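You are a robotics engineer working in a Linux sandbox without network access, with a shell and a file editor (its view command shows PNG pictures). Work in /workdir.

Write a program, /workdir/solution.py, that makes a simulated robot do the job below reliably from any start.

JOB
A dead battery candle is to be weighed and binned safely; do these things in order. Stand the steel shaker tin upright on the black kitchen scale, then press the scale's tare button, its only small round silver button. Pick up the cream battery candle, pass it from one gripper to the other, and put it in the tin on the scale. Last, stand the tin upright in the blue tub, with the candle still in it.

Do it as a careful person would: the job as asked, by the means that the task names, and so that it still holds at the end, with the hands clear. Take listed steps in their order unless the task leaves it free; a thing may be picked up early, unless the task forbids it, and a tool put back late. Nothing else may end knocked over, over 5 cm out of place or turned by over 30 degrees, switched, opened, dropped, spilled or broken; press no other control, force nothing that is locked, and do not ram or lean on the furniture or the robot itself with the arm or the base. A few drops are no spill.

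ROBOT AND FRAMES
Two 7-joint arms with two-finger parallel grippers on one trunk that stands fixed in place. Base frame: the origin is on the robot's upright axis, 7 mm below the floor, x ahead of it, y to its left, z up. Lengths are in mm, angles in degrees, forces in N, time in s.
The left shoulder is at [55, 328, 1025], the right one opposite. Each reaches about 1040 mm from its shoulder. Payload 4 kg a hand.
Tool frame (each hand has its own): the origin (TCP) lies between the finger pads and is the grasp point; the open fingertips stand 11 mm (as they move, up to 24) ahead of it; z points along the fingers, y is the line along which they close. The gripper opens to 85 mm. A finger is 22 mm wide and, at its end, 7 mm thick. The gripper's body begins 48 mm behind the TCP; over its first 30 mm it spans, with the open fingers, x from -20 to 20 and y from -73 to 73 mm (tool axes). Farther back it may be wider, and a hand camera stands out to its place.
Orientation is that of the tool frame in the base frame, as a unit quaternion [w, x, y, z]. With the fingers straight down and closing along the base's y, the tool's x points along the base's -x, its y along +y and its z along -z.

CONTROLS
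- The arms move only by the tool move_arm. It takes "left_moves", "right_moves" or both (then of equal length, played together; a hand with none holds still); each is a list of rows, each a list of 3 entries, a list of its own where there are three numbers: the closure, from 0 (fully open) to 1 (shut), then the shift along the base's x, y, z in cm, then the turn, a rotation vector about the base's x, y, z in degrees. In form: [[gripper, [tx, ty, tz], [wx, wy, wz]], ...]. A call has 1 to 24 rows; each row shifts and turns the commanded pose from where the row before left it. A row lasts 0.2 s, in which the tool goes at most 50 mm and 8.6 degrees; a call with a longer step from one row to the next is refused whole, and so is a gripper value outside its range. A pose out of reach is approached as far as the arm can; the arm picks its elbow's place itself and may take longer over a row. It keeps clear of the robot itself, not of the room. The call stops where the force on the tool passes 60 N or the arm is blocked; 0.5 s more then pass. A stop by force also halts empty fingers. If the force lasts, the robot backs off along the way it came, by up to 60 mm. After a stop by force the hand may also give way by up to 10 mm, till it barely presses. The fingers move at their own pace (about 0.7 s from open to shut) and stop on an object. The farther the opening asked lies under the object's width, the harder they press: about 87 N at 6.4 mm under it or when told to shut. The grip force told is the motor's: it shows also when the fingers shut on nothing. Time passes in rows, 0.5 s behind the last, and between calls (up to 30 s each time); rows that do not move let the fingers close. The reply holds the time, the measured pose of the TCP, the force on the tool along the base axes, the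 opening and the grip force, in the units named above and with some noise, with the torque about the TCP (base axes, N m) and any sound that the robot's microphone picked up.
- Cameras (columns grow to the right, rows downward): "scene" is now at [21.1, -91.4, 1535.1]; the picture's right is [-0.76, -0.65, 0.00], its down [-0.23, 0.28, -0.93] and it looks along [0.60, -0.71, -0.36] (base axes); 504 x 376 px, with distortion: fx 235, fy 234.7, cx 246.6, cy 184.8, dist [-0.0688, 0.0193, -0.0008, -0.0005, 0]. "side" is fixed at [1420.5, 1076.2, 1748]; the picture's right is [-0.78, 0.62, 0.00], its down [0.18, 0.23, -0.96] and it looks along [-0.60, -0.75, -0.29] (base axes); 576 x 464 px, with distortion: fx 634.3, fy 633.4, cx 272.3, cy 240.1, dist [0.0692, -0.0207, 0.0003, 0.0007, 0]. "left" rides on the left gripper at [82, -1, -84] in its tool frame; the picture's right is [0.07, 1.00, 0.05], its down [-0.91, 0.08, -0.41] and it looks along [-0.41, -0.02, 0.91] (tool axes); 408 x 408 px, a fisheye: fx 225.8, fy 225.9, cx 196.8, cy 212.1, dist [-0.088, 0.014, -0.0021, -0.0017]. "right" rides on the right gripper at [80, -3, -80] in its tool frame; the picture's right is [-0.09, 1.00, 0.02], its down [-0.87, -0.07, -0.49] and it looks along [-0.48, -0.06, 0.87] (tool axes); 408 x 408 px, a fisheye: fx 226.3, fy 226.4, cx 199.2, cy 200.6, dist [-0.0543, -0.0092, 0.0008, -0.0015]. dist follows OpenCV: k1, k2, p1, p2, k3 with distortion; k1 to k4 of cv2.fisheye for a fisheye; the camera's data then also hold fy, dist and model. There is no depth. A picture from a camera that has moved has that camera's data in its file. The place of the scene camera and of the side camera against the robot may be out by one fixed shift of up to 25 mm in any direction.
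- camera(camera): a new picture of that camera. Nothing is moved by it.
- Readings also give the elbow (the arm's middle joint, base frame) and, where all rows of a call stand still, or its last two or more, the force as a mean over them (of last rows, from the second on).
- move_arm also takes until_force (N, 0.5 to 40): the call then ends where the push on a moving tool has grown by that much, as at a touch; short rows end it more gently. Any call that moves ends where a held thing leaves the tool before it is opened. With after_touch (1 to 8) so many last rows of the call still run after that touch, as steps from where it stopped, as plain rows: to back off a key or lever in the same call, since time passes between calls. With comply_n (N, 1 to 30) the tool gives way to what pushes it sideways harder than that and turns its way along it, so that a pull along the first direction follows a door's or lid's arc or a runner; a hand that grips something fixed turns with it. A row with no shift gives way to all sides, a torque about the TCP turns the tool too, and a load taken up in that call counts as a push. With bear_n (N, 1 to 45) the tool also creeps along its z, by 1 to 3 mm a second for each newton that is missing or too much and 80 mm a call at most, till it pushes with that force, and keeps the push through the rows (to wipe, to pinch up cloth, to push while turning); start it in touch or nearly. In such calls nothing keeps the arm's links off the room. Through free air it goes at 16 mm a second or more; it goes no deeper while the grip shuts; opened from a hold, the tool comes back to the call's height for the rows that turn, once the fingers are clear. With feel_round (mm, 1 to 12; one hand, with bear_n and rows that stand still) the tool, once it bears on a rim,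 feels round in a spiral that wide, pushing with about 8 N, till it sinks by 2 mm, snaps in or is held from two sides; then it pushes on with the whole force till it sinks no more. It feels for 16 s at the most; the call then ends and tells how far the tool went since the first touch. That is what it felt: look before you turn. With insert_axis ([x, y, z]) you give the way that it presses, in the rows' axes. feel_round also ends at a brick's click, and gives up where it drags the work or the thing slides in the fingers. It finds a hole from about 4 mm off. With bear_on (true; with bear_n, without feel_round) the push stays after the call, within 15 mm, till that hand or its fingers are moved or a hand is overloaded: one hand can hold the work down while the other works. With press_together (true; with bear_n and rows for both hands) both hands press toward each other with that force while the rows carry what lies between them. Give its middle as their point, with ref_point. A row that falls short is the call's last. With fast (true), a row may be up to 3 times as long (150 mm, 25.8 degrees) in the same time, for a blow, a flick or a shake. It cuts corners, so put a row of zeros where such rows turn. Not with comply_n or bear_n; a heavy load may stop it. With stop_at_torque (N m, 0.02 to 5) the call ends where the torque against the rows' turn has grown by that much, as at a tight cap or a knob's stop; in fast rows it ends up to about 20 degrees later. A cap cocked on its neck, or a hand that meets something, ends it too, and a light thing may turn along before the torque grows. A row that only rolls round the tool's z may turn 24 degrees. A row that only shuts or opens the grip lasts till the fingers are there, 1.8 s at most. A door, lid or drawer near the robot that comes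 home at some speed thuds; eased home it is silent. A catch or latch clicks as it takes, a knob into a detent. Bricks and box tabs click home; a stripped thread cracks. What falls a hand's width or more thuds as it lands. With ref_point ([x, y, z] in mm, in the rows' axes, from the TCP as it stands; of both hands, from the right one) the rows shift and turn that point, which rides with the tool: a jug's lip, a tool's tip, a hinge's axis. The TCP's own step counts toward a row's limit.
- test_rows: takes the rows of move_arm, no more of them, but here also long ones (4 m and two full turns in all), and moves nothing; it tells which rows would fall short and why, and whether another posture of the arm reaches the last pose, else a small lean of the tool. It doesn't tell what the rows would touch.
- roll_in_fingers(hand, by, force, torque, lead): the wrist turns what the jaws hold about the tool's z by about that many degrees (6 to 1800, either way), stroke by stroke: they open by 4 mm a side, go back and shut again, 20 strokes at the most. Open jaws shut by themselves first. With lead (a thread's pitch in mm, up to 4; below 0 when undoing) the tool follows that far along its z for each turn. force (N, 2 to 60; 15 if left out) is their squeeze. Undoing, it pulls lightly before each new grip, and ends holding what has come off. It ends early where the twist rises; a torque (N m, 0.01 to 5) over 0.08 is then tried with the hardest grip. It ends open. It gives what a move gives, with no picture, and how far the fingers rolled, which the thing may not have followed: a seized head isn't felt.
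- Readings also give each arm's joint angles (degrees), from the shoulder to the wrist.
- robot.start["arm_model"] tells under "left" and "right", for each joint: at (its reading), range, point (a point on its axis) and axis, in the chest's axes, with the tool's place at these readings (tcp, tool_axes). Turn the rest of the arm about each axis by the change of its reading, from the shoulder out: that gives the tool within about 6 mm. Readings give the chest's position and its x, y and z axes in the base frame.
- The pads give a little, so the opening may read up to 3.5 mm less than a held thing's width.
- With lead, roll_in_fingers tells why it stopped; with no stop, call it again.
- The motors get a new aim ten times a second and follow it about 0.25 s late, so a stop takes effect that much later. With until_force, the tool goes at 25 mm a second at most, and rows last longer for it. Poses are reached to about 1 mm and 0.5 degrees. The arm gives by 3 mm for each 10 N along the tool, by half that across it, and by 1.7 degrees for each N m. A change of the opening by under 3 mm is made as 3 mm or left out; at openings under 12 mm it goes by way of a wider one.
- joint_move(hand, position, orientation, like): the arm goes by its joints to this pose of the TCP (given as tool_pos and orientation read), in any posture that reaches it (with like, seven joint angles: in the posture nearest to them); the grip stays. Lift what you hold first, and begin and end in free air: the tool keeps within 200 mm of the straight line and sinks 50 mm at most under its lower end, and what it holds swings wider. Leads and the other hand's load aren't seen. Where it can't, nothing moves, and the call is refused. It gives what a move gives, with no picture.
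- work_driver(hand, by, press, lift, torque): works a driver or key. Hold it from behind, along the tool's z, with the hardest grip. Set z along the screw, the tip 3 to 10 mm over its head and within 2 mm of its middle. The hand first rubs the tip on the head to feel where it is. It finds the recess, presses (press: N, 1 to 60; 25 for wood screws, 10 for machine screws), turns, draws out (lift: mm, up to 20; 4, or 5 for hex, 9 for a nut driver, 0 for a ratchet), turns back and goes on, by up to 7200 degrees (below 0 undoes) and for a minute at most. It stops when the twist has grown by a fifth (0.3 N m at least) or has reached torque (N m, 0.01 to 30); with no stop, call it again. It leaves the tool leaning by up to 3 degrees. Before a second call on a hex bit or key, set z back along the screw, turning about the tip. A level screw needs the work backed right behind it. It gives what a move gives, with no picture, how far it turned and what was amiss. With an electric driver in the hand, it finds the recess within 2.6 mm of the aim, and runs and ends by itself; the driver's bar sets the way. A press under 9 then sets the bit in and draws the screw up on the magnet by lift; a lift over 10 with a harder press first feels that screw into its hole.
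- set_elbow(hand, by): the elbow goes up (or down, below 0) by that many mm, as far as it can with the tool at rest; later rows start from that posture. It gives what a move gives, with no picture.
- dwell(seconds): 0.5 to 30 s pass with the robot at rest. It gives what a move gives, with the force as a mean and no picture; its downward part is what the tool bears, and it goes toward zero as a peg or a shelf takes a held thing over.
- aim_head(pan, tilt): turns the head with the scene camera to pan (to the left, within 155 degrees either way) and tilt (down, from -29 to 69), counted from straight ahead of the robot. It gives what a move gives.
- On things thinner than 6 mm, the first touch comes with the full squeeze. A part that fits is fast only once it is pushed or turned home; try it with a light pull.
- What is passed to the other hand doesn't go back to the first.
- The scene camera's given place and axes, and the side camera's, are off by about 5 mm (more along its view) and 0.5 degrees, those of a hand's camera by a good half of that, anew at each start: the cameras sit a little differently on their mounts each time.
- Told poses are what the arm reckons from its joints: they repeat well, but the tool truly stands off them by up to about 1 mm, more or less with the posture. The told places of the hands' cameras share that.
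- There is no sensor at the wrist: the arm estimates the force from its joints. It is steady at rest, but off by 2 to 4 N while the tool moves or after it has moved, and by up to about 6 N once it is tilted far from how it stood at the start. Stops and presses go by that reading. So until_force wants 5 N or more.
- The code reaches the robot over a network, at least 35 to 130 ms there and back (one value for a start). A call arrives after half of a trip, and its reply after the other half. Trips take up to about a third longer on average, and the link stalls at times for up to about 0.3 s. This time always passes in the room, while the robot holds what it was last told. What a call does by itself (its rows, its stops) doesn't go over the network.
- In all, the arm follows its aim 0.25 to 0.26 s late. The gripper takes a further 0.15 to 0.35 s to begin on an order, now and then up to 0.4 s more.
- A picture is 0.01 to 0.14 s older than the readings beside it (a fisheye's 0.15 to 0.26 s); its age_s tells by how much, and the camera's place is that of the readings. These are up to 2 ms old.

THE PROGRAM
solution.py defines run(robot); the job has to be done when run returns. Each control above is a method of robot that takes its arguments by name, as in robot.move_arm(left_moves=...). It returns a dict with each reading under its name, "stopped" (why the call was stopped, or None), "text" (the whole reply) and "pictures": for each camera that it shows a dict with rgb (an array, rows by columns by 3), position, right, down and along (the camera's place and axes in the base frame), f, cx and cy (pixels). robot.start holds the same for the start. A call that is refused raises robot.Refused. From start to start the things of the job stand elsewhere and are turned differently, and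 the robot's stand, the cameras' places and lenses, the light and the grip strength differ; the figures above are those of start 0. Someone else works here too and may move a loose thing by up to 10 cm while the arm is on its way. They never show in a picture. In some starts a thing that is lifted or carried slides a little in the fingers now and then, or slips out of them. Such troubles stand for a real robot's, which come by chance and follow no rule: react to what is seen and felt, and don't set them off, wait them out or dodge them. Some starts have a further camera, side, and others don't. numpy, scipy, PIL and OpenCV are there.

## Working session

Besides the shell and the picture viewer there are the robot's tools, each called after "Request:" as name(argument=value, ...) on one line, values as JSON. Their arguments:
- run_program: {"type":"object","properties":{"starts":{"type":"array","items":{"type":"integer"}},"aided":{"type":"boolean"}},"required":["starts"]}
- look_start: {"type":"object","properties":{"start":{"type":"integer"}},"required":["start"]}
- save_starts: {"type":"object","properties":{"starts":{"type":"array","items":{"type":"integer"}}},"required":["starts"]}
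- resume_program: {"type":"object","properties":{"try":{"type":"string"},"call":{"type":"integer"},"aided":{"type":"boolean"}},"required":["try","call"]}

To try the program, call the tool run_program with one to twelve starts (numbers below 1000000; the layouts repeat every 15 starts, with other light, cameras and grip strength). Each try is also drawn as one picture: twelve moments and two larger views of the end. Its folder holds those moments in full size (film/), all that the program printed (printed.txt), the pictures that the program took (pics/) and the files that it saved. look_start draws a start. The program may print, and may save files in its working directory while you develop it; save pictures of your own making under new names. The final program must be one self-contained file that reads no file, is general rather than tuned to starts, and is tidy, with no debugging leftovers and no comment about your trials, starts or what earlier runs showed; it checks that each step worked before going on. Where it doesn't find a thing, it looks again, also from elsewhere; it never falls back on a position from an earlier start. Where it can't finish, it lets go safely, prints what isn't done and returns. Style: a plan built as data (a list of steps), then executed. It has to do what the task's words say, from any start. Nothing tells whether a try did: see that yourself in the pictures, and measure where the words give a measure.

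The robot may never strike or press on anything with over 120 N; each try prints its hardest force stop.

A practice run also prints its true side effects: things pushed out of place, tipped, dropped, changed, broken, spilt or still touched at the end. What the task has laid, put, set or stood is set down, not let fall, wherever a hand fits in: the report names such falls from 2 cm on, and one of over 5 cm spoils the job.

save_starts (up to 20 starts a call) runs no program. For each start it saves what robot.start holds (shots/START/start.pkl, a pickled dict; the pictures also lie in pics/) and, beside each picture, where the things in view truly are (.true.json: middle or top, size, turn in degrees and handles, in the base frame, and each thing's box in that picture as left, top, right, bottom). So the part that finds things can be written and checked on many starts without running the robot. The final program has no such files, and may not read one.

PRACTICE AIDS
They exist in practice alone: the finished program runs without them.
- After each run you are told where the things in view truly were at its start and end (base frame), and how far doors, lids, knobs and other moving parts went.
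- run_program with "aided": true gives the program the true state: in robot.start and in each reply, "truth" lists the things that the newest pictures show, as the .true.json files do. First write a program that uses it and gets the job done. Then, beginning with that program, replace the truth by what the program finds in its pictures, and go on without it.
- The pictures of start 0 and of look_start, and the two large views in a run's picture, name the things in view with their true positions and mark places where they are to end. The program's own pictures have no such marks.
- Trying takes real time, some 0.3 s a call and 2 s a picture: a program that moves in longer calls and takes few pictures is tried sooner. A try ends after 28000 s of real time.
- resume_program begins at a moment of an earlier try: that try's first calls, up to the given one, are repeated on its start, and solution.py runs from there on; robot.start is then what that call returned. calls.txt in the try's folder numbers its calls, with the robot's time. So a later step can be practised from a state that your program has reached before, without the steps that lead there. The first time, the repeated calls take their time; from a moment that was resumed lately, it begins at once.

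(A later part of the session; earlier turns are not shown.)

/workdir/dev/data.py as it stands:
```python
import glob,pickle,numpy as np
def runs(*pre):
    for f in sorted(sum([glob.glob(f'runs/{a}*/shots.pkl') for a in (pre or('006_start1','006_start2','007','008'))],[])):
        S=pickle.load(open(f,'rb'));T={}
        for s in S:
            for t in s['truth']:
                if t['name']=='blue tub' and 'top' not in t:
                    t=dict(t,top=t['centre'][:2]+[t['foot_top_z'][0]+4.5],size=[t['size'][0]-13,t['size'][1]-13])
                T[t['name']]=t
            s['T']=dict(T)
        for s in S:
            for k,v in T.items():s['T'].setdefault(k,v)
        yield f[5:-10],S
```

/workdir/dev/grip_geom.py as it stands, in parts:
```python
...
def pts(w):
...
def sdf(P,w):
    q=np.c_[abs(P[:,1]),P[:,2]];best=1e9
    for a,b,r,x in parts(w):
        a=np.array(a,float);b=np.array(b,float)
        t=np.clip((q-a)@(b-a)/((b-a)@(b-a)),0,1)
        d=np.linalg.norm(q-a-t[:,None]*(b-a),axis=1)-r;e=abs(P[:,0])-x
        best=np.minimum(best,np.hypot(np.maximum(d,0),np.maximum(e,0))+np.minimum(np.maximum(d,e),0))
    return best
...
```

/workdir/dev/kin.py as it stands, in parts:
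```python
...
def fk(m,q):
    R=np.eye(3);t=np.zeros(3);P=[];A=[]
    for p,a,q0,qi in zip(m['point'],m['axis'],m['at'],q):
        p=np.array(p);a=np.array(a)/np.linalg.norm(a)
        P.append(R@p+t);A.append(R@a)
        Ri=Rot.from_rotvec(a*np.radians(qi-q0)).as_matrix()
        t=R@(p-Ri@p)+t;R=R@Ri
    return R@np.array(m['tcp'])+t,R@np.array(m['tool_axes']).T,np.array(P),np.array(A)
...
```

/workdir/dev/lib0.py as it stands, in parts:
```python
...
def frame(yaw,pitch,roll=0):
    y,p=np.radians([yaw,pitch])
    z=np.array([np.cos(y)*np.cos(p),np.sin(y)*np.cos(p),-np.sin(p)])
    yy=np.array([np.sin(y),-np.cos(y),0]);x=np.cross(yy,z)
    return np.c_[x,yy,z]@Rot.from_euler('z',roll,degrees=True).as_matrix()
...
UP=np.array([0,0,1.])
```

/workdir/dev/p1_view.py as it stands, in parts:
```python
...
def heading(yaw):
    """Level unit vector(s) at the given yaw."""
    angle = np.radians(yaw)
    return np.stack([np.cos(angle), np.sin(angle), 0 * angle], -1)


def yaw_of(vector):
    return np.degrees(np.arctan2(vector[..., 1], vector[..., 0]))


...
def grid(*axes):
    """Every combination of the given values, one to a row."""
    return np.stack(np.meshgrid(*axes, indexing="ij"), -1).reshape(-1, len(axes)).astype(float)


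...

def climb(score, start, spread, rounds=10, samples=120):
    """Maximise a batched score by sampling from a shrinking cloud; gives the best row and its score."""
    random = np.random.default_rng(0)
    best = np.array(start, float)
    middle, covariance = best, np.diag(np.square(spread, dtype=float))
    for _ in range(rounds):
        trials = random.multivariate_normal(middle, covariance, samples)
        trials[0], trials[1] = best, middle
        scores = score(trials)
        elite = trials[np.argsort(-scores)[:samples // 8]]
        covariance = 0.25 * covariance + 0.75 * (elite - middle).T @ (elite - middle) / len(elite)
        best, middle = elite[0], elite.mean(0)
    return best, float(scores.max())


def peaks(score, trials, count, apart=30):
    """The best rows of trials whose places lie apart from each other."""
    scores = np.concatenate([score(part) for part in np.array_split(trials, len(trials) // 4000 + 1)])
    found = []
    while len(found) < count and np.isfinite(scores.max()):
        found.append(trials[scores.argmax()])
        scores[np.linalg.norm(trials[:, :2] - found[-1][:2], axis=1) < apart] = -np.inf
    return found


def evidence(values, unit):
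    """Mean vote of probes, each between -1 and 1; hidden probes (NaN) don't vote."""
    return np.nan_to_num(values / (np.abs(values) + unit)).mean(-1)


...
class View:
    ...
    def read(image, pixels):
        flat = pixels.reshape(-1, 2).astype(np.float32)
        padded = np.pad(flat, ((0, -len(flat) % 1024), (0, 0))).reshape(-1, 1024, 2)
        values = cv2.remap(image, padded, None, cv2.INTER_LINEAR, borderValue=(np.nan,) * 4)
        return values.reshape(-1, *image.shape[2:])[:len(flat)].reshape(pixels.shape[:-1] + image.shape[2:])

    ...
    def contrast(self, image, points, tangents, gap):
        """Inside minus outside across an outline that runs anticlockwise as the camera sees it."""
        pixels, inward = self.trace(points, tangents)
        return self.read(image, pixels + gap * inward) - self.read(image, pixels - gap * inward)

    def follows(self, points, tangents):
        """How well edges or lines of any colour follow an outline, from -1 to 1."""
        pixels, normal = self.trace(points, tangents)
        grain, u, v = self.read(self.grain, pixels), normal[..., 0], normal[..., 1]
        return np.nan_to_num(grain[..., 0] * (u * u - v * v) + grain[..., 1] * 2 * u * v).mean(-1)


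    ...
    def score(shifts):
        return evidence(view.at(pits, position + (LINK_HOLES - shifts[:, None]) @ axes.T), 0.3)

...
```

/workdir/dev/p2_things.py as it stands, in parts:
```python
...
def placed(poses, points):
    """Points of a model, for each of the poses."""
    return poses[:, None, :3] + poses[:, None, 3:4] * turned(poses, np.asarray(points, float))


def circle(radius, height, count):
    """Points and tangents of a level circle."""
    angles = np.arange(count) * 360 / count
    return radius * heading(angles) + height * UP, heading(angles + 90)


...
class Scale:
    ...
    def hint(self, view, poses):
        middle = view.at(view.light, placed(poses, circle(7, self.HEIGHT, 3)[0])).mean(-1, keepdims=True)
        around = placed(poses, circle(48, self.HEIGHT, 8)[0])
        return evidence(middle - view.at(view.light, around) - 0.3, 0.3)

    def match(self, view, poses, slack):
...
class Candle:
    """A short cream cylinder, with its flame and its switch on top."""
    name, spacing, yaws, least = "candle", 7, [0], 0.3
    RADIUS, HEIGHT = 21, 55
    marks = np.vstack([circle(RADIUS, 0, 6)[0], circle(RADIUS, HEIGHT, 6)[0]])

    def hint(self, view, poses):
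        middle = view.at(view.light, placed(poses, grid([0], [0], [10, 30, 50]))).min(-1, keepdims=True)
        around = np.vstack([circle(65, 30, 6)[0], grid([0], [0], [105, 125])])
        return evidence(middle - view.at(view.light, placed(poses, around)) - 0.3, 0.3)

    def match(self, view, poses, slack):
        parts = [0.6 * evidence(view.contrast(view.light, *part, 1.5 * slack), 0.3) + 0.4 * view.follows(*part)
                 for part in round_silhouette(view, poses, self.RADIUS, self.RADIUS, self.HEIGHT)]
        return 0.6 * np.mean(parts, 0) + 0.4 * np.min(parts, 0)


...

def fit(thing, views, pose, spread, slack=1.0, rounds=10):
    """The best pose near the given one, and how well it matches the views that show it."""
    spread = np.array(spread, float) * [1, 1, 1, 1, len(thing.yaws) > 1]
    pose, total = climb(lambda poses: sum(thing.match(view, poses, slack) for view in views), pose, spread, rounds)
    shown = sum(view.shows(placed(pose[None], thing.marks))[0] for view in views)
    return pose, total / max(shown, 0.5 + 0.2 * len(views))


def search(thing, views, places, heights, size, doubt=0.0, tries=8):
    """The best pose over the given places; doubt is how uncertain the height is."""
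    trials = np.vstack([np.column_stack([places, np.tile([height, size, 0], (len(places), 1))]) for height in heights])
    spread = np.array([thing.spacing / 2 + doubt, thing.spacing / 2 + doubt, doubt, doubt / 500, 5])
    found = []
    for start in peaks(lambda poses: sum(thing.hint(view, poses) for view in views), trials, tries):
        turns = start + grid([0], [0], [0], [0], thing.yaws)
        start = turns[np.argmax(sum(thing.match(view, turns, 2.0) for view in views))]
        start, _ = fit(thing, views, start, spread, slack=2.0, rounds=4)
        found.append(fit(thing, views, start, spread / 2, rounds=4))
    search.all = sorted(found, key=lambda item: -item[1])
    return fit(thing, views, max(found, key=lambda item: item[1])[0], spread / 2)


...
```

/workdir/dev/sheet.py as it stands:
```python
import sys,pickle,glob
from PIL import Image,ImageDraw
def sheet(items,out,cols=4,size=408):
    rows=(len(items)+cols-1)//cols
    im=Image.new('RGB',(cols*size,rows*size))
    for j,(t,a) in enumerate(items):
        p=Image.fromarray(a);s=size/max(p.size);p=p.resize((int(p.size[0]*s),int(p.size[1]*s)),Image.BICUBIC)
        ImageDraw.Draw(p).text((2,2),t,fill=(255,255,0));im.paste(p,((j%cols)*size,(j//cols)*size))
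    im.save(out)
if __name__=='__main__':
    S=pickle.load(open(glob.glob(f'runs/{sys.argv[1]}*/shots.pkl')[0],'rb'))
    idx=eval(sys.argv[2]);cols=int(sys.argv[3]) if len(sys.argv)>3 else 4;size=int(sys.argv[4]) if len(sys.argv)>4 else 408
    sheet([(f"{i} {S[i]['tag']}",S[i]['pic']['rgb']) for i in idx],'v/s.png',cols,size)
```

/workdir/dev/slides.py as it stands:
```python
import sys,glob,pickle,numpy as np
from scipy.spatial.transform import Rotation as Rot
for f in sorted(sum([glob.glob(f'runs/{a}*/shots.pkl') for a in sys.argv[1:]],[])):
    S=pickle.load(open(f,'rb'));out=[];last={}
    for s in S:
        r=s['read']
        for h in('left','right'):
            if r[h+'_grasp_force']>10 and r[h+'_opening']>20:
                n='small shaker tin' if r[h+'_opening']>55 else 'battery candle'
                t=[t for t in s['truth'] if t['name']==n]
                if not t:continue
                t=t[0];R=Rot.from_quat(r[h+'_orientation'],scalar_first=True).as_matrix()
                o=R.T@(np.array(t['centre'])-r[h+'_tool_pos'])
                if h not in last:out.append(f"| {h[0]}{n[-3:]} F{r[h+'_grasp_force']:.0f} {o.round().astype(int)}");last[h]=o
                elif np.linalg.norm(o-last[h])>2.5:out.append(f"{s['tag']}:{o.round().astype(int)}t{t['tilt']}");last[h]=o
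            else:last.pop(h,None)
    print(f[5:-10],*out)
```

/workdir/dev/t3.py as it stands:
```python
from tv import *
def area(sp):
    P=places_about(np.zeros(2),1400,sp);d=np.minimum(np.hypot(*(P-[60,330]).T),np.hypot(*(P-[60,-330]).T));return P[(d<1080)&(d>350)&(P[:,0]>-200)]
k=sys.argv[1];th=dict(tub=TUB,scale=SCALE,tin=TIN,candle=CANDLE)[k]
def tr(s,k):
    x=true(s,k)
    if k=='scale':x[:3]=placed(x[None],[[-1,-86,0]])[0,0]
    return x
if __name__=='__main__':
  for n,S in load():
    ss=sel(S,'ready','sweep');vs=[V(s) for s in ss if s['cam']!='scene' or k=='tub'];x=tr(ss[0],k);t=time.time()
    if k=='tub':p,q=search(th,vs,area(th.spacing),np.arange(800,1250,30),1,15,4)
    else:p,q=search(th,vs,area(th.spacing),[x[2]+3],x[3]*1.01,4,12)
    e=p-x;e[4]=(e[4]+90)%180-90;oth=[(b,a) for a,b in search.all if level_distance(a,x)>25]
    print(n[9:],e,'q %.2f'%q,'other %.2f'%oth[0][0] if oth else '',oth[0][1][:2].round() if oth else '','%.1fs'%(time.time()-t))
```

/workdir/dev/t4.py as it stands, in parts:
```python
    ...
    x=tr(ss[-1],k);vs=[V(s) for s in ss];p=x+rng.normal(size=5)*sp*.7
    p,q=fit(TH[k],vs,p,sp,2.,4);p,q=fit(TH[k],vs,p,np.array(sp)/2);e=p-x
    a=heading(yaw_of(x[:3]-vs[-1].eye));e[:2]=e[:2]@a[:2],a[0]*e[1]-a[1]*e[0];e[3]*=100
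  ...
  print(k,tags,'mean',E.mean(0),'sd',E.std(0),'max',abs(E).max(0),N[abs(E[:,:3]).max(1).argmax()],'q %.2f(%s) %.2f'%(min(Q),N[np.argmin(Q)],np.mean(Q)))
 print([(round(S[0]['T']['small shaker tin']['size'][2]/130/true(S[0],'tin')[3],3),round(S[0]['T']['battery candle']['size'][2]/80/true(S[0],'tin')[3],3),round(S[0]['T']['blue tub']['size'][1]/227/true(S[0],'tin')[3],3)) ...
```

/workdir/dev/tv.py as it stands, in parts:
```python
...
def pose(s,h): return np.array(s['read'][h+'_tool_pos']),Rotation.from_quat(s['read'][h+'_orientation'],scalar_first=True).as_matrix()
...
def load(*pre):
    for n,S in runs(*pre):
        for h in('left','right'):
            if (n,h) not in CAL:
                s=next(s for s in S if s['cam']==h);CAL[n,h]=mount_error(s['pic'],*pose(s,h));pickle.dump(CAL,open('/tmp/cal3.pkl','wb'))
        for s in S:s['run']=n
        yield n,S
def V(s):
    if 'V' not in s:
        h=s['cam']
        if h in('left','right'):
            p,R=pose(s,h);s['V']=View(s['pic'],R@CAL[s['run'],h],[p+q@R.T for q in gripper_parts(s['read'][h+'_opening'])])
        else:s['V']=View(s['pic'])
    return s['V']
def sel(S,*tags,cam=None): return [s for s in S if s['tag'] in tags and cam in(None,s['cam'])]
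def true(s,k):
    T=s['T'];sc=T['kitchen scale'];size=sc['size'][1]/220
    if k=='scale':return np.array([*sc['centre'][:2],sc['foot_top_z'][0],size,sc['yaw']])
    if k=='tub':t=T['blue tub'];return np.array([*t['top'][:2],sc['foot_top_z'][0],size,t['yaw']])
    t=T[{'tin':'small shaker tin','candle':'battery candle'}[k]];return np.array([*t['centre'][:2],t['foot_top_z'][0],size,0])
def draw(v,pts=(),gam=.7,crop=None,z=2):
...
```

```bash
cd /workdir; export OMP_NUM_THREADS=1 OPENBLAS_NUM_THREADS=1; python - <<'E'
s=open('dev/p1_view.py').read()
a=s.index('def climb');b=s.index('def peaks')
s=s[:a]+'''def climb(score, start, spread, rounds, samples=64):
    """Maximise a batched score with a cloud of samples that follows the ridge; gives the best row and its score."""
    random = np.random.default_rng(0)
    weights = np.log(samples / 4 + 0.5) - np.log(np.arange(samples // 4) + 1)
    weights /= weights.sum()
    best = middle = np.array(start, float)
    drift, covariance = 0 * best, np.diag(np.square(spread, dtype=float))
    for _ in range(rounds):
        trials = random.multivariate_normal(middle, covariance, samples)
        trials[::3] += 2 * drift
        trials[0], trials[1] = best, middle
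        scores = score(trials)
        elite = trials[np.argsort(-scores)[:len(weights)]]
        steps = elite - middle
        drift = 0.6 * drift + weights @ steps
        covariance = 0.4 * covariance + 0.7 * (weights * steps.T) @ steps + 0.1 * np.outer(drift, drift)
        best, middle = elite[0], weights @ elite
    return best, float(scores.max())


'''+s[b:]
open('dev/p1_view.py','w').write(s)
s=open('dev/p2_things.py').read()
s=s.replace('slack=1.0, rounds=10','slack=1.0, rounds=22').replace('rounds=4','rounds=6')
open('dev/p2_things.py','w').write(s)
E
sed -i 's/sp,2.,4)/sp,2.,6)/; s/ if len(sys.argv)<2 else/ if 0 else/' dev/t4.py; time python dev/t4.py
```

```text
scale ['scale far', 'scale near'] mean [ 2.1  0.7 -3.6  1.5] sd [2.3 1.2 6.9 2.3] max [ 8.1  3.7 23.3  7.8] 7 q 0.58(11) 0.66
scale ['button open'] mean [-0.3 -0.1 -0.  -0. ] sd [0.9 1.1 0.  0. ] max [2.4 2.5 0.  0. ] 11 q 0.41(12) 0.47
scale ['button shut'] mean [-0.  -0.3 -0.  -0. ] sd [0.6 1.  0.  0. ] max [1.2 2.2 0.  0. ] 11 q 0.42(12) 0.47
scale ['tin left'] mean [ 0.4 -0.6 -0.  -0. ] sd [1.1 0.9 0.  0. ] max [3.2 2.1 0.  0. ] 12 q 0.20(12) 0.36
tub ['tub'] mean [ 1.6  0.5 -0.  -0. ] sd [2.5 1.7 0.  0. ] max [7.1 2.9 0.  0. ] 16 q 0.63(7) 0.72
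tin ['tin side'] mean [ 1.3  1.   2.  -1.2] sd [2.9 1.8 4.5 1.7] max [9.3 5.  9.4 4.5] 17 q 0.56(17) 0.62
tin ['tin side'] mean [ 1.1  1.6  2.3 -1.7] sd [2.5 2.1 4.1 1.5] max [5.  6.1 9.  5.5] 12 q 0.19(7) 0.52
tin ['tin near2'] mean [ 1.5  0.  -0.  -0. ] sd [2. 1. 0. 0.] max [6.6 3.1 0.  0. ] 16 q 0.52(16) 0.60
tin ['tin near2'] mean [ 1.5  0.3 -0.  -0. ] sd [2.1 1.1 0.  0. ] max [5.3 1.9 0.  0. ] 7 q 0.30(7) 0.53
tin ['tin near2'] mean [ 1.5  0.1 -0.3 -0. ] sd [2.5 1.  1.5 0. ] max [8.2 2.8 2.9 0. ] 11 q 0.54(14) 0.63
tin ['tin around'] mean [ 1.6 -0.4 -0.  -0. ] sd [1.  0.9 0.  0. ] max [3.3 2.2 0.  0. ] 16 q 0.27(4) 0.53
tin ['tin lifted'] mean [ 2.5  0.3 -1.2 -0. ] sd [1.4 0.5 1.4 0. ] max [7.1 1.2 5.2 0. ] 4 q 0.43(4) 0.60
tin ['tin over'] mean [ 2.3 -0.  -1.1 -0. ] sd [1.3 0.9 1.1 0. ] max [4.7 2.4 2.6 0. ] 3 q 0.00(7) 0.47
tin ['carry'] mean [ 0.9  0.2 -0.  -0. ] sd [1.5 0.6 0.  0. ] max [3.9 1.7 0.  0. ] 2 q 0.53(17) 0.59
tin ['after'] mean [ 1.1  0.5 -0.  -0. ] sd [1.2 1.1 0.  0. ] max [3.  2.2 0.  0. ] 11 q 0.14(7) 0.57
tin ['tin left'] mean [ 2.4  0.3 -1.2 -0. ] sd [0.7 0.9 1.4 0. ] max [3.7 3.1 3.5 0. ] 14 q 0.57(14) 0.61
tin ['tin left'] mean [ 2.3  0.3 -0.8 -0. ] sd [1.  0.8 2.7 0. ] max [3.2 1.6 5.9 0. ] 10 q 0.00(7) 0.61
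candle ['candle side'] mean [ 1.6  1.  -1.6  2.8] sd [1.7 1.8 2.5 1.4] max [6.7 5.8 6.6 5.3] 24 q 0.55(17) 0.67
candle ['candle near2'] mean [-0.1 -0.3 -0.  -0. ] sd [2.2 1.2 0.  0. ] max [6.8 4.1 0.  0. ] 8 q 0.52(3) 0.61
candle ['candle near2'] mean [-0.6 -0.3  1.  -0. ] sd [1.1 1.2 2.1 0. ] max [4.  4.3 5.4 0. ] 13 q 0.53(3) 0.63
candle ['candle around'] mean [ 0.2 -0.1 -0.  -0. ] sd [1.  0.7 0.  0. ] max [1.7 1.3 0.  0. ] 16 q 0.53(3) 0.66
candle ['candle meet'] mean [ 0.4  0.1  0.6 -0. ] sd [0.9 0.7 1.6 0. ] max [2.5 1.6 4.9 0. ] 3 q 0.21(3) 0.27
candle ['candle meet', 'meet near'] mean [ 1.4  0.   0.7 -0. ] sd [2.  0.7 2.4 0. ] max [5.  1.4 6.3 0. ] 11 q 0.34(12) 0.41
candle ['meet near'] mean [ 1.8  0.1 -0.9 -0. ] sd [4.4 1.  5.2 0. ] max [12.5  2.3 11.4  0. ] 13 q 0.53(8) 0.58
candle ['carry'] mean [ 1.9  0.4  4.7 -0. ] sd [ 7.6  3.1 15.5  0. ] max [22.9  8.6 48.8  0. ] 17 q 0.06(0) 0.29

real	0m31.470s
user	0m28.351s
sys	0m2.566s
```

```bash
cd /workdir; grep -h "^jm" runs/008*/printed.txt runs/007_start0/printed.txt | cut -c1-90; head -12 runs/008_start12/calls.txt | cut -c1-150; python - <<'E'
import pickle,sys;sys.path.insert(0,'dev')
from kin import *
s=pickle.load(open('shots/0/start.pkl','rb'))
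for h in('left','right'):
    m=s['arm_model'][h];p,R,P,A=fk(m,[0]*7);print(h,p,R.T.ravel());print(np.c_[P,A,m['range']])
E
```

```text
jm r 8.0 [571.8, -423.6, 1380.2] q [-9, -12, 0, 97, 0, 19, 0] F [-0.3, 1.9, 1.9] op 85.1 0
jm l 16.8 [571.4, 236.3, 1380.1] q [10, -12, 0, 98, 0, 19, 1] F [-1.1, 2.5, 0.5] op 85.1 0
jm r 7.3 [575.0, -405.5, 1379.1] q [-6, -12, 1, 98, 2, 19, -1] F [3.2, 0.3, 0.2] op 85.3 0
jm l 14.8 [574.5, 254.6, 1380.4] q [9, -12, 1, 97, 0, 20, 0] F [4.1, 0.1, 1.8] op 85.3 0.2
jm r 8.4 [579.8, -333.1, 1380.2] q [-2, -12, -1, 97, -2, 19, 2] F [-1.0, 3.4, 2.6] op 85.1
jm l 16.1 [580.0, 326.6, 1379.8] q [-1, -12, 0, 98, -2, 19, 1] F [0.2, 1.3, -0.7] op 85.1 
jm r 8.2 [556.9, -483.4, 1380.3] q [-14, -12, 2, 98, 0, 19, 0] F [1.4, -0.3, 1.3] op 85.2 
jm l 16.7 [556.6, 177.1, 1379.8] q [16, -12, 0, 98, 0, 19, 0] F [1.5, 0.3, -0.3] op 85.2 0
jm r 8.3 [576.3, -388.4, 1380.2] q [-7, -12, 0, 98, -1, 19, 1] F [-2.7, -0.3, 0.6] op 85.2
jm l 17.0 [577.0, 271.7, 1380.3] q [4, -12, -1, 97, -1, 19, 1] F [-0.2, -1.4, -0.2] op 85.
jm r 8.5 [550.4, -503.7, 1379.6] q [-18, -12, 1, 98, 0, 19, 0] F [-0.4, -0.8, 0.4] op 85.3
jm l 17.1 [550.0, 156.6, 1380.1] q [18, -12, 0, 98, -2, 19, 2] F [-0.8, 3.0, 1.5] op 85.3 
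jm r 8.2 [578.1, -378.2, 1379.9] q [-3, -12, 1, 98, 1, 19, -1] F [-0.8, 0.8, -1.8] op 85.2
jm l 16.6 [577.6, 281.9, 1379.6] q [4, -12, 0, 98, 0, 19, 0] F [2.5, 3.2, -1.0] op 85.2 0.
jm r 6.1 [361.7, -753.5, 1379.8] q [-53, -12, 1, 98, 1, 19, 0] F [0.2, 0.8, -2.1] op 85.3 
jm l 13.6 [361.9, -93.2, 1380.2] q [56, -12, 1, 98, 0, 19, 0] F [-1.3, 2.3, -0.3] op 85.3 
jm r 7.9 [395.5, -727.2, 1380.4] q [-48, -12, 1, 98, 0, 19, 1] F [1.1, -2.0, 3.2] op 85.1 
jm l 16.3 [395.7, -67.3, 1379.9] q [46, -12, -2, 98, -2, 19, 2] F [-0.7, 0.9, 0.7] op 85.1
1 7.3 s joint_move
2 14.8 s joint_move
3 14.9 s camera
4 15.0 s camera
5 15.1 s camera
6 16.6 s move_arm
7 16.7 s camera
8 18.3 s move_arm
9 20.0 s move_arm
10 20.1 s camera
11 22.4 s move_arm
12 22.5 s camera
left [  60.16  328.76 1044.61] [-1.  0.  0. -0. -1.  0.  0.  0.  1.]
[[  60.    330.   -128.4     0.      0.     -1.   -175.    175.  ]
 [  60.03  335.38    0.      0.      1.      0.   -126.    126.  ]
 [  60.    341.76  210.4     0.      0.      1.   -175.    175.  ]
 [  60.04  335.36  420.75    0.      1.     -0.      2.    145.  ]
 [  60.08  329.07  629.17    0.      0.      1.   -175.    175.  ]
 [  60.1   328.86  735.11    0.      1.     -0.   -117.    117.  ]
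 [  60.12  328.73  902.51    0.      0.      1.   -175.    175.  ]]
right [  59.88 -328.59 1044.6 ] [-1. -0. -0.  0. -1.  0. -0.  0.  1.]
[[  60.   -330.   -128.4     0.      0.      1.   -175.    175.  ]
 [  60.03 -335.42    0.     -0.      1.      0.   -126.    126.  ]
 [  60.03 -341.75  210.4     0.      0.     -1.   -175.    175.  ]
 [  60.01 -335.4   420.76   -0.      1.      0.      2.    145.  ]
 [  59.98 -329.05  629.21    0.      0.     -1.   -175.    175.  ]
 [  59.97 -328.83  735.1    -0.      1.      0.   -117.    117.  ]
 [  59.91 -328.69  902.5     0.     -0.     -1.   -175.    175.  ]]
```

```bash
cd /workdir; export OMP_NUM_THREADS=1; cat > dev/g2.py <<'E'
from grip_geom import *
D=42;P={w:pts(w) for w in(D,D+12)}
P={w:p[p[:,2]>-130] for w,p in P.items()}
for aL,dL in((21,12),(21,7),(0,7)):
   for aR in(30,40,50,60):
    row=[];dR=11*np.tan(np.radians(aR))+2 if aR<50 else 11*np.tan(np.radians(aR))
    for sep in(80,92,105,120,140):
        RL=frame(0,aL);hL=3+11*np.cos(np.radians(aL))+dL*np.sin(np.radians(aL));tipL=UP*hL+RL[:,2]*dL;RR=frame(sep,aR)
        for hR in np.arange(70,20,-1):
            tipR=UP*hR+RR[:,2]*dR
            c=min(sdf((P[wr]@RR.T+tipR-tipL)@RL,wl).min() for wl,wr in((D,D),(D,D+12),(D+8,D)))
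            if c<2:break
        row.append(int(hR+1-11/np.cos(np.radians(aR))))
    print(aL,dL,aR,'lower edge at axis',row)
E
python dev/g2.py; grep -h "^pitch [0-9]* [0-9]\|^over pitch\|^meet" runs/00[78]*/printed.txt | tr '\n' ' ' | sed 's/pitch \([0-9]* [0-9]\)/\n\1/g'
```

```text
21 12 30 lower edge at axis [56, 44, 46, 50, 51]
21 12 40 lower edge at axis [49, 40, 43, 49, 51]
21 12 50 lower edge at axis [49, 35, 39, 47, 50]
21 12 60 lower edge at axis [47, 44, 38, 48, 49]
21 7 30 lower edge at axis [54, 42, 43, 47, 49]
21 7 40 lower edge at axis [47, 37, 40, 45, 49]
21 7 50 lower edge at axis [39, 31, 37, 43, 47]
21 7 60 lower edge at axis [40, 27, 34, 43, 48]
0 7 30 lower edge at axis [25, 23, 25, 25, 29]
0 7 40 lower edge at axis [18, 18, 21, 24, 29]
0 7 50 lower edge at axis [14, 11, 17, 23, 28]
0 7 60 lower edge at axis [18, 17, 12, 23, 29]

45 45 meet [ 684. -413. 1114.] 0.0 715.3279154649581 -50 over pitch 45 
45 45 meet [ 730.   82. 1005.] 0.0 623.9259365794567 -60 over pitch 45 
44 44 meet [ 816.5   13.3 1131. ] 0.45 717.6717398492333 -68 over pitch 36 
45 45 meet [877.   48.6 973. ] 0.4 718.399122106726 -68 over pitch 45 
45 45 meet [890.   14.2 977. ] 0.25 718.9238695773993 -66 over pitch 45 
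45 45 meet [790. 140. 982.] 0.0 690.8959988696844 -60 over pitch 45 
40 40 meet [ 838.9   59.5 1088. ] 0.7000000000000001 710.8654361505182 -66 over pitch 33 
45 45 meet [844.9  91.9 989. ] 0.15000000000000002 714.7361305316969 -64 over pitch 45 
45 45 meet [ 846.9  -22.  1108. ] 0.35000000000000003 723.4556344694076 -68 over pitch 37 
45 45 meet [835.  132.6 967. ] 0.4 718.5285242887677 -62 
31 40 meet [ 836.6   55.5 1120. ] 0.55 722.5788710400043 -66 over pitch 25 
34 40 meet [ 888.2   70.8 1003. ] 0.7000000000000001 722.9278482063058 -66 over pitch 29 
45 45 meet [ 773.   -2. 1073.] 0.0 653.5952208859997 -68 over pitch 44 
21 40 meet [ 867.4  -26.3 1118. ] 0.9500000000000001 721.510982529305 -62 over pitch 18 
```

```bash
cd /workdir; export OMP_NUM_THREADS=1 OPENBLAS_NUM_THREADS=1; cat >> dev/p2_things.py <<'E'


def front_edge(views, places, height):
    """The counter's near edge, as the inward unit vector and how far along it the edge lies."""
    middle = np.append(np.mean(places, 0), height)

    def score(lines):
        inward, along = heading(lines[:, None, 0]), heading(lines[:, None, 0] - 90)
        points = middle - lines[:, None, 1:] * inward + np.linspace(-500, 500, 40)[:, None] * along
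        total = sum(view.follows(points, along) + evidence(view.contrast(view.light, points, along, 4), 0.3)
                    for view in views)
        return total * (((places - middle[:2]) @ inward[:, 0, :2].T + lines[:, 1]).min(0) > 15)

    lines = grid(yaw_of(middle) + np.arange(-45, 45, 0.5), np.arange(20, 350, 4))
    (yaw, depth), _ = climb(score, peaks(score, lines, 1)[0], [0.3, 2], 8)
    return heading(yaw), middle @ heading(yaw) - depth
E
cat > dev/t5.py <<'E'
from tv import *
it=[];im=np.zeros((700,2000,3),np.uint8)
for n,S in load():
    ss=sel(S,'ready','sweep');vs=[V(s) for s in ss if s['cam']!='scene'];X=np.array([true(S[0],k) for k in('candle','scale','tin','tub')])
    d,o=front_edge(vs,X[:,:2],X[0,2]);a=np.cross(d,UP);c=X[1,:3]@a
    B={(t['name'],*t['centre'][:2],t['size'][0]) for s in S for t in s['truth'] if any(w in t['name'] for w in('bottle','menu','chalk'))}
    print(n[9:],'yaw %.1f off %.0f'%(yaw_of(d),o),'depth',(X[:,:3]@d-o).round(),'along',(X[:,:3]@a-c).round(),'nearest other',min((round(b[1]*d[0]+b[2]*d[1]-o-b[3]/2),b[0][:7],round(b[1]*a[0]+b[2]*a[1]-c)) for b in B),len(B),'pan',S[0]['read']['head pan, tilt'][0])
    if n[9:] in('0','9','7','13','24','14'):it.append((n,draw(vs[0],[d*o+UP*X[0,2]+a*np.arange(-900,900,20)[:,None]])))
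sheet(it,'v/s.png',3,500)
E
python dev/t5.py; python dev/slides.py 2>&1 | tail -12 | cut -c1-250
```

```text
1 yaw -2.6 off 798 depth [105. 176.  92. 177.] along [-408.    0.  226.  504.] nearest other (206, 'special', 858) 15 pan -3.7
2 yaw -1.9 off 713 depth [ 59. 131.  80. 114.] along [-197.    0.  194.  429.] nearest other (250, 'three s', -467) 13 pan -22.0
0 yaw -49.4 off 716 depth [ 43. 167. 271. 143.] along [-357.    0.  176.  478.] nearest other (260, 'three s', -387) 13 pan -49.8
10 yaw -2.7 off 691 depth [ 34. 136. 139. 122.] along [-275.    0.  216.  588.] nearest other (199, 'special', 909) 14 pan -16.2
3 yaw 0.9 off 719 depth [164. 131.  69. 104.] along [-416.    0.  205.  421.] nearest other (268, 'syrup b', 288) 13 pan -12.4
4 yaw 2.4 off 734 depth [199. 145. 184. 143.] along [-174.    0.  193.  326.] nearest other (240, 'three s', -351) 13 pan -14.2
5 yaw -5.1 off 704 depth [227. 140. 135. 161.] along [-252.    0.  207.  410.] nearest other (246, 'bitters', -153) 14 pan -16.5
7 yaw 0.1 off 657 depth [133. 138. 179. 144.] along [-368.    0.  171.  418.] nearest other (232, 'three s', -747) 14 pan -14.6
8 yaw -0.2 off 738 depth [214. 148.  47. 188.] along [-351.    0.  216.  569.] nearest other (255, 'three s', -767) 14 pan -10.7
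9 yaw -47.7 off 715 depth [136. 180. 118. 175.] along [-351.   -0.  191.  454.] nearest other (288, 'three s', -350) 11 pan -52.2
11 yaw -3.8 off 716 depth [133. 139. 143. 186.] along [-363.    0.  214.  378.] nearest other (220, 'three s', -727) 14 pan -10.4
12 yaw -0.0 off 706 depth [172. 166. 195. 164.] along [-348.    0.  165.  516.] nearest other (220, 'special', 895) 14 pan -8.4
13 yaw 1.7 off 718 depth [154. 145. 101. 133.] along [-329.    0.  200.  456.] nearest other (232, 'three s', -704) 12 pan -0.4
14 yaw 0.8 off 728 depth [159. 181. 146. 193.] along [-191.    0.  181.  529.] nearest other (265, 'three s', -369) 13 pan -17.1
16 yaw -2.0 off 795 depth [112. 179.  93. 176.] along [-409.    0.  225.  504.] nearest other (201, 'special', 859) 15 pan -6.5
17 yaw -0.6 off 714 depth [ 59. 126.  71.  99.] along [-198.    0.  193.  428.] nearest other (246, 'syrup b', 497) 13 pan -19.5
21 yaw -5.8 off 833 depth [ 73. 146. 110. 153.] along [-478.   -0.  270.  508.] nearest other (247, 'bitters', -242) 13 pan -5.3
24 yaw -47.9 off 720 depth [130. 175.  73. 172.] along [-351.    0.  201.  454.] nearest other (282, 'three s', -350) 11 pan -54.5
```

View /workdir/v/s.png

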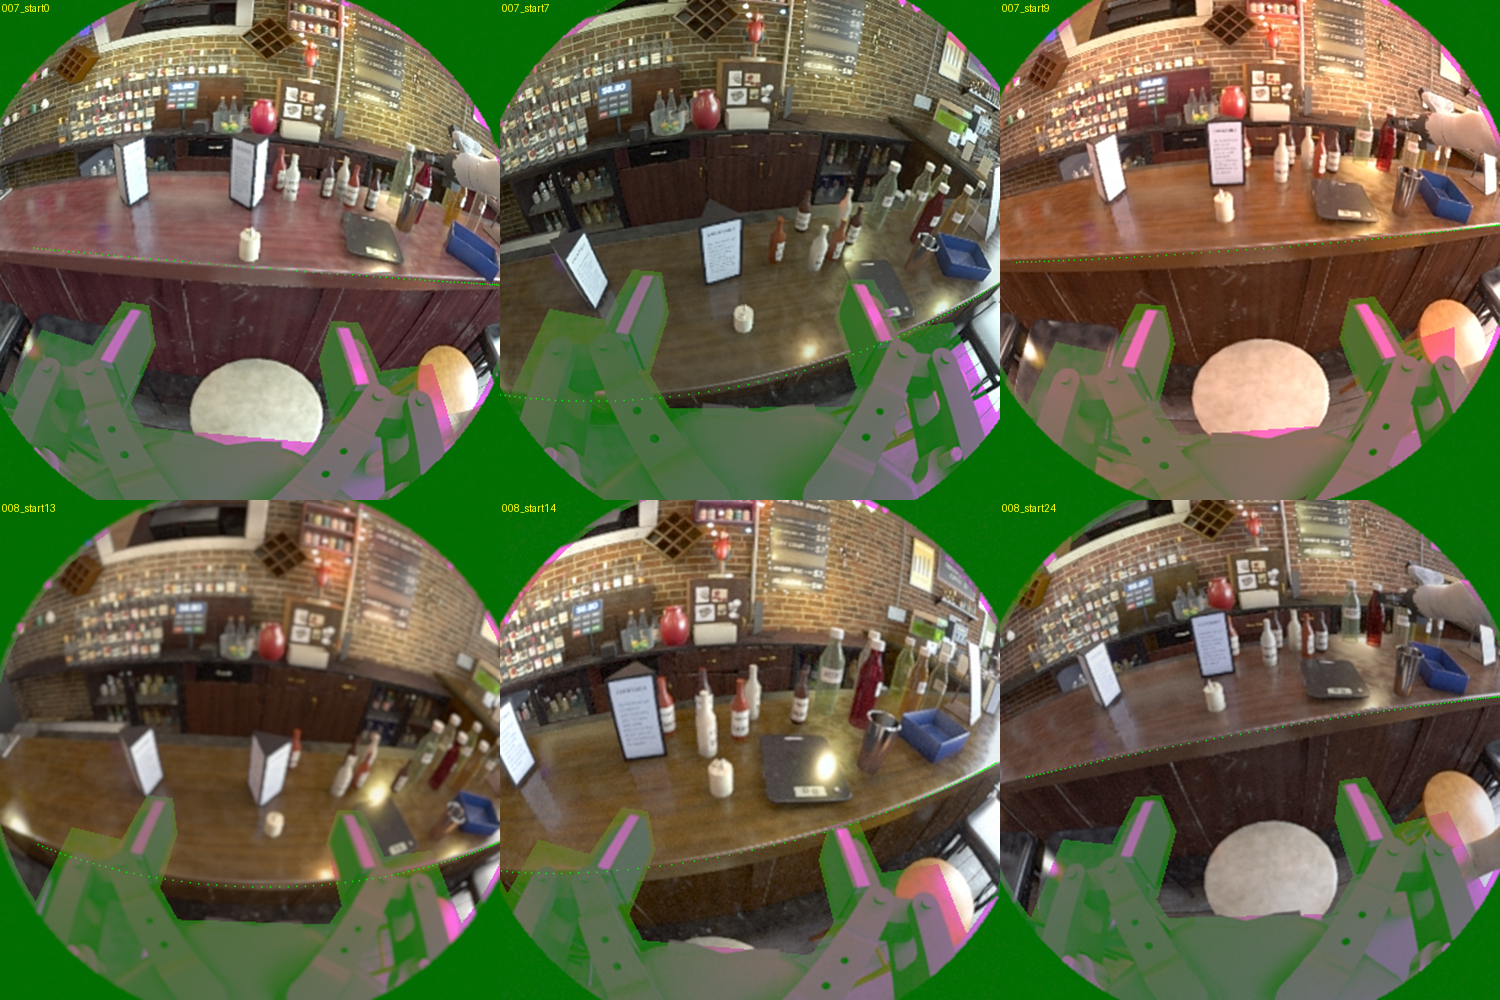

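```bash
cd /workdir; export OMP_NUM_THREADS=1 OPENBLAS_NUM_THREADS=1; python - <<'E'
s=open('dev/p2_things.py').read()
s=s.replace("""        middle = view.at(view.light, placed(poses, circle(7, self.HEIGHT, 3)[0])).mean(-1, keepdims=True)
        around = placed(poses, circle(48, self.HEIGHT, 8)[0])
        return evidence(middle - view.at(view.light, around) - 0.3, 0.3)
""","""        middle = view.at(view.light, placed(poses, circle(7, self.HEIGHT, 3)[0])).min(-1, keepdims=True)
        around = view.at(view.light, placed(poses, circle(42, self.HEIGHT, 10)[0]))
        brightest = -np.sort(-around, -1)[:, :3]
        return np.maximum(evidence(middle - brightest, 0.3), -0.1)
""")
s=s.replace("""        return 0.6 * np.mean(parts, 0) + 0.4 * np.min(parts, 0)
""","""        facing = np.column_stack([poses[:, :4], yaw_of(view.eye - poses[:, :3])])
        wall = view.at(view.light, placed(facing, self.WALL)).reshape(len(poses), 3, -1)
        printed = np.nan_to_num(np.abs(np.diff(wall))).mean((1, 2))
        return 0.6 * np.mean(parts, 0) + 0.4 * np.min(parts, 0) - np.minimum(2 * printed, 0.3)
""")
s=s.replace("""    RADIUS, HEIGHT = 21, 55
""","""    RADIUS, HEIGHT = 21, 55
    WALL = grid([19], [-9, 0, 9], np.arange(10, 47, 4))
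""")
s=s.replace("""        return evidence(middle - view.at(view.light, placed(poses, around)) - 0.3, 0.3)
""","""        brightest = -np.sort(-view.at(view.light, placed(poses, around)), -1)[:, :4]
        return np.maximum(evidence(middle - brightest, 0.3), -0.1)
""")
open('dev/p2_things.py','w').write(s)
s=open('dev/t3.py').read()
s=s.replace("    else:p,q","    elif k=='candle':p,q=search(th,vs,area(th.spacing),[x[2]+2],x[3]*1.01,0,12)\n    else:p,q")
s=s[:s.index("    print(n[9:]")]+"    print(n[9:],'e%.0f q%.2f'%(np.linalg.norm(e[:3]),q),'o%.2f'%oth[0][0] if oth else '',end=' | ')\n"
s=s.replace("ss=sel(S,'ready','sweep')","ss=sel(S,*(sys.argv[2:] or ['ready','sweep']))")
open('dev/t3.py','w').write(s)
E
(python dev/t3.py scale; echo; python dev/t3.py candle 'scale far' 'scale near';echo) > /tmp/a & (python dev/t3.py candle; echo; python dev/t3.py candle 'candle side';echo; python dev/t3.py candle 'candle near2') > /tmp/b; wait; cat /tmp/a /tmp/b; echo; cat > dev/t6.py <<'E'
from tv import *
for n,S in load():
    for h,k,tags in(('right','small shaker tin',('tin gripped','tin lifted','tin mid','tin over')),('left','battery candle',('candle gripped','candle lifted','candle meet')),('right','battery candle',('meet gripped','passed','carry','over','in0'))):
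        o=[(s['tag'],pose(s,h)[1].T@(s['T'][k]['centre']-pose(s,h)[0]),s['T'][k]['tilt']) for s in sel(S,*tags,cam=h)]
        for a,b in zip(o,o[1:]):
            if 'gripped' not in b[0] and np.linalg.norm(a[1]-b[1])>3:print(n,k,b[0],b[1]-a[1],a[2],b[2])
E
python dev/t6.py
```

```text
1 e6 q0.55 o0.35 | 2 e4 q0.63 o0.40 | 0 e1 q0.54 o0.22 | 10 e6 q0.52 o0.27 | 3 e1 q0.58 o0.33 | 4 e6 q0.55 o0.20 | 5 e3 q0.52 o0.25 | 7 e380 q0.22 o0.21 | 8 e3 q0.58 o0.17 | 9 e3 q0.58 o0.22 | 11 e4 q0.52 o0.19 | 12 e5 q0.60 o0.34 | 13 e3 q0.50 o0.34 | 14 e3 q0.58 o0.38 | 16 e5 q0.46 o0.31 | 17 e3 q0.59 o0.34 | 21 e7 q0.56 o0.36 | 24 e6 q0.55 o0.30 | 
1 e3 q0.51 o0.27 | 2 e3 q0.60 o0.34 | 0 e465 q0.37 o0.37 | 10 e4 q0.58 o0.29 | 3 e191 q0.37 o0.37 | 4 e4 q0.64 o0.39 | 5 e234 q0.38 o0.38 | 7 e7 q0.54 o0.37 | 8 e6 q0.56 o0.28 | 9 e501 q0.40 o0.40 | 11 e3 q0.58 o0.26 | 12 e309 q0.29 o0.28 | 13 e3 q0.62 o0.43 | 14 e2 q0.68 o0.40 | 16 e5 q0.43 o0.25 | 17 e2 q0.58 o0.44 | 21 e6 q0.28 o0.24 | 24 e442 q0.36 o0.36 | 
1 e5 q0.64 o0.22 | 2 e4 q0.49 o0.36 | 0 e2 q0.55 o0.12 | 10 e3 q0.63 o0.26 | 3 e2 q0.56 o0.19 | 4 e2 q0.60 o0.27 | 5 e2 q0.48 o0.32 | 7 e3 q0.65 o0.27 | 8 e2 q0.59 o0.17 | 9 e3 q0.51 o0.13 | 11 e3 q0.62 o0.21 | 12 e7 q0.45 o0.11 | 13 e2 q0.66 o0.29 | 14 e5 q0.66 o0.36 | 16 e5 q0.55 o0.23 | 17 e2 q0.55 o0.31 | 21 e2 q0.56 o0.25 | 24 e6 q0.57 o0.16 | 
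1 e2 q0.67 o0.30 | 2 e3 q0.55 o0.36 | 0 e3 q0.65 o0.30 | 10 e3 q0.55 o0.33 | 3 e3 q0.54 o0.22 | 4 e2 q0.67 o0.24 | 5 e3 q0.63 o0.17 | 7 e2 q0.61 o0.22 | 8 e4 q0.62 o0.20 | 9 e5 q0.63 o0.20 | 11 e2 q0.62 o0.19 | 12 e4 q0.60 o0.15 | 13 e2 q0.66 o0.37 | 14 e3 q0.63 o0.40 | 16 e2 q0.60 o0.17 | 17 e4 q0.45 o0.39 | 21 e3 q0.65 o0.23 | 24 e4 q0.59 o0.20 | 
1 e3 q0.57 o0.25 | 2 e278 q0.27 o0.27 | 0 e785 q0.30 o0.30 | 10 e2 q0.59 o0.28 | 3 e3 q0.41 o0.08 | 4 e2 q0.60 o0.21 | 5 e4 q0.51 o0.16 | 7 e3 q0.60 o0.26 | 8 e11 q0.34 o0.24 | 9 e2 q0.51 o0.36 | 11 e385 q0.30 o0.29 | 12 e2 q0.51 o0.13 | 13 e2 q0.64 o0.22 | 14 e3 q0.51 o0.08 | 16 e3 q0.57 o0.11 | 17 e4 q0.35 o0.12 | 21 e3 q0.64 o0.31 | 24 e3 q0.47 o0.24 | 
007_start7 small shaker tin tin lifted [ 5.25  2.91 29.41] 86 86
007_start7 small shaker tin tin mid [-110.36  -68.25 -185.  ] 86 86
007_start7 small shaker tin tin over [-114.06  -17.1  -199.  ] 86 86
008_start12 small shaker tin tin lifted [-4.92 -0.36  0.81] 0 2
008_start13 battery candle passed [-25.67  -3.37  23.94] 0 0
008_start14 battery candle in0 [-3.02  0.88  1.65] 13 6
008_start16 small shaker tin tin lifted [ 2.8  -0.98 -1.93] 0 2
```

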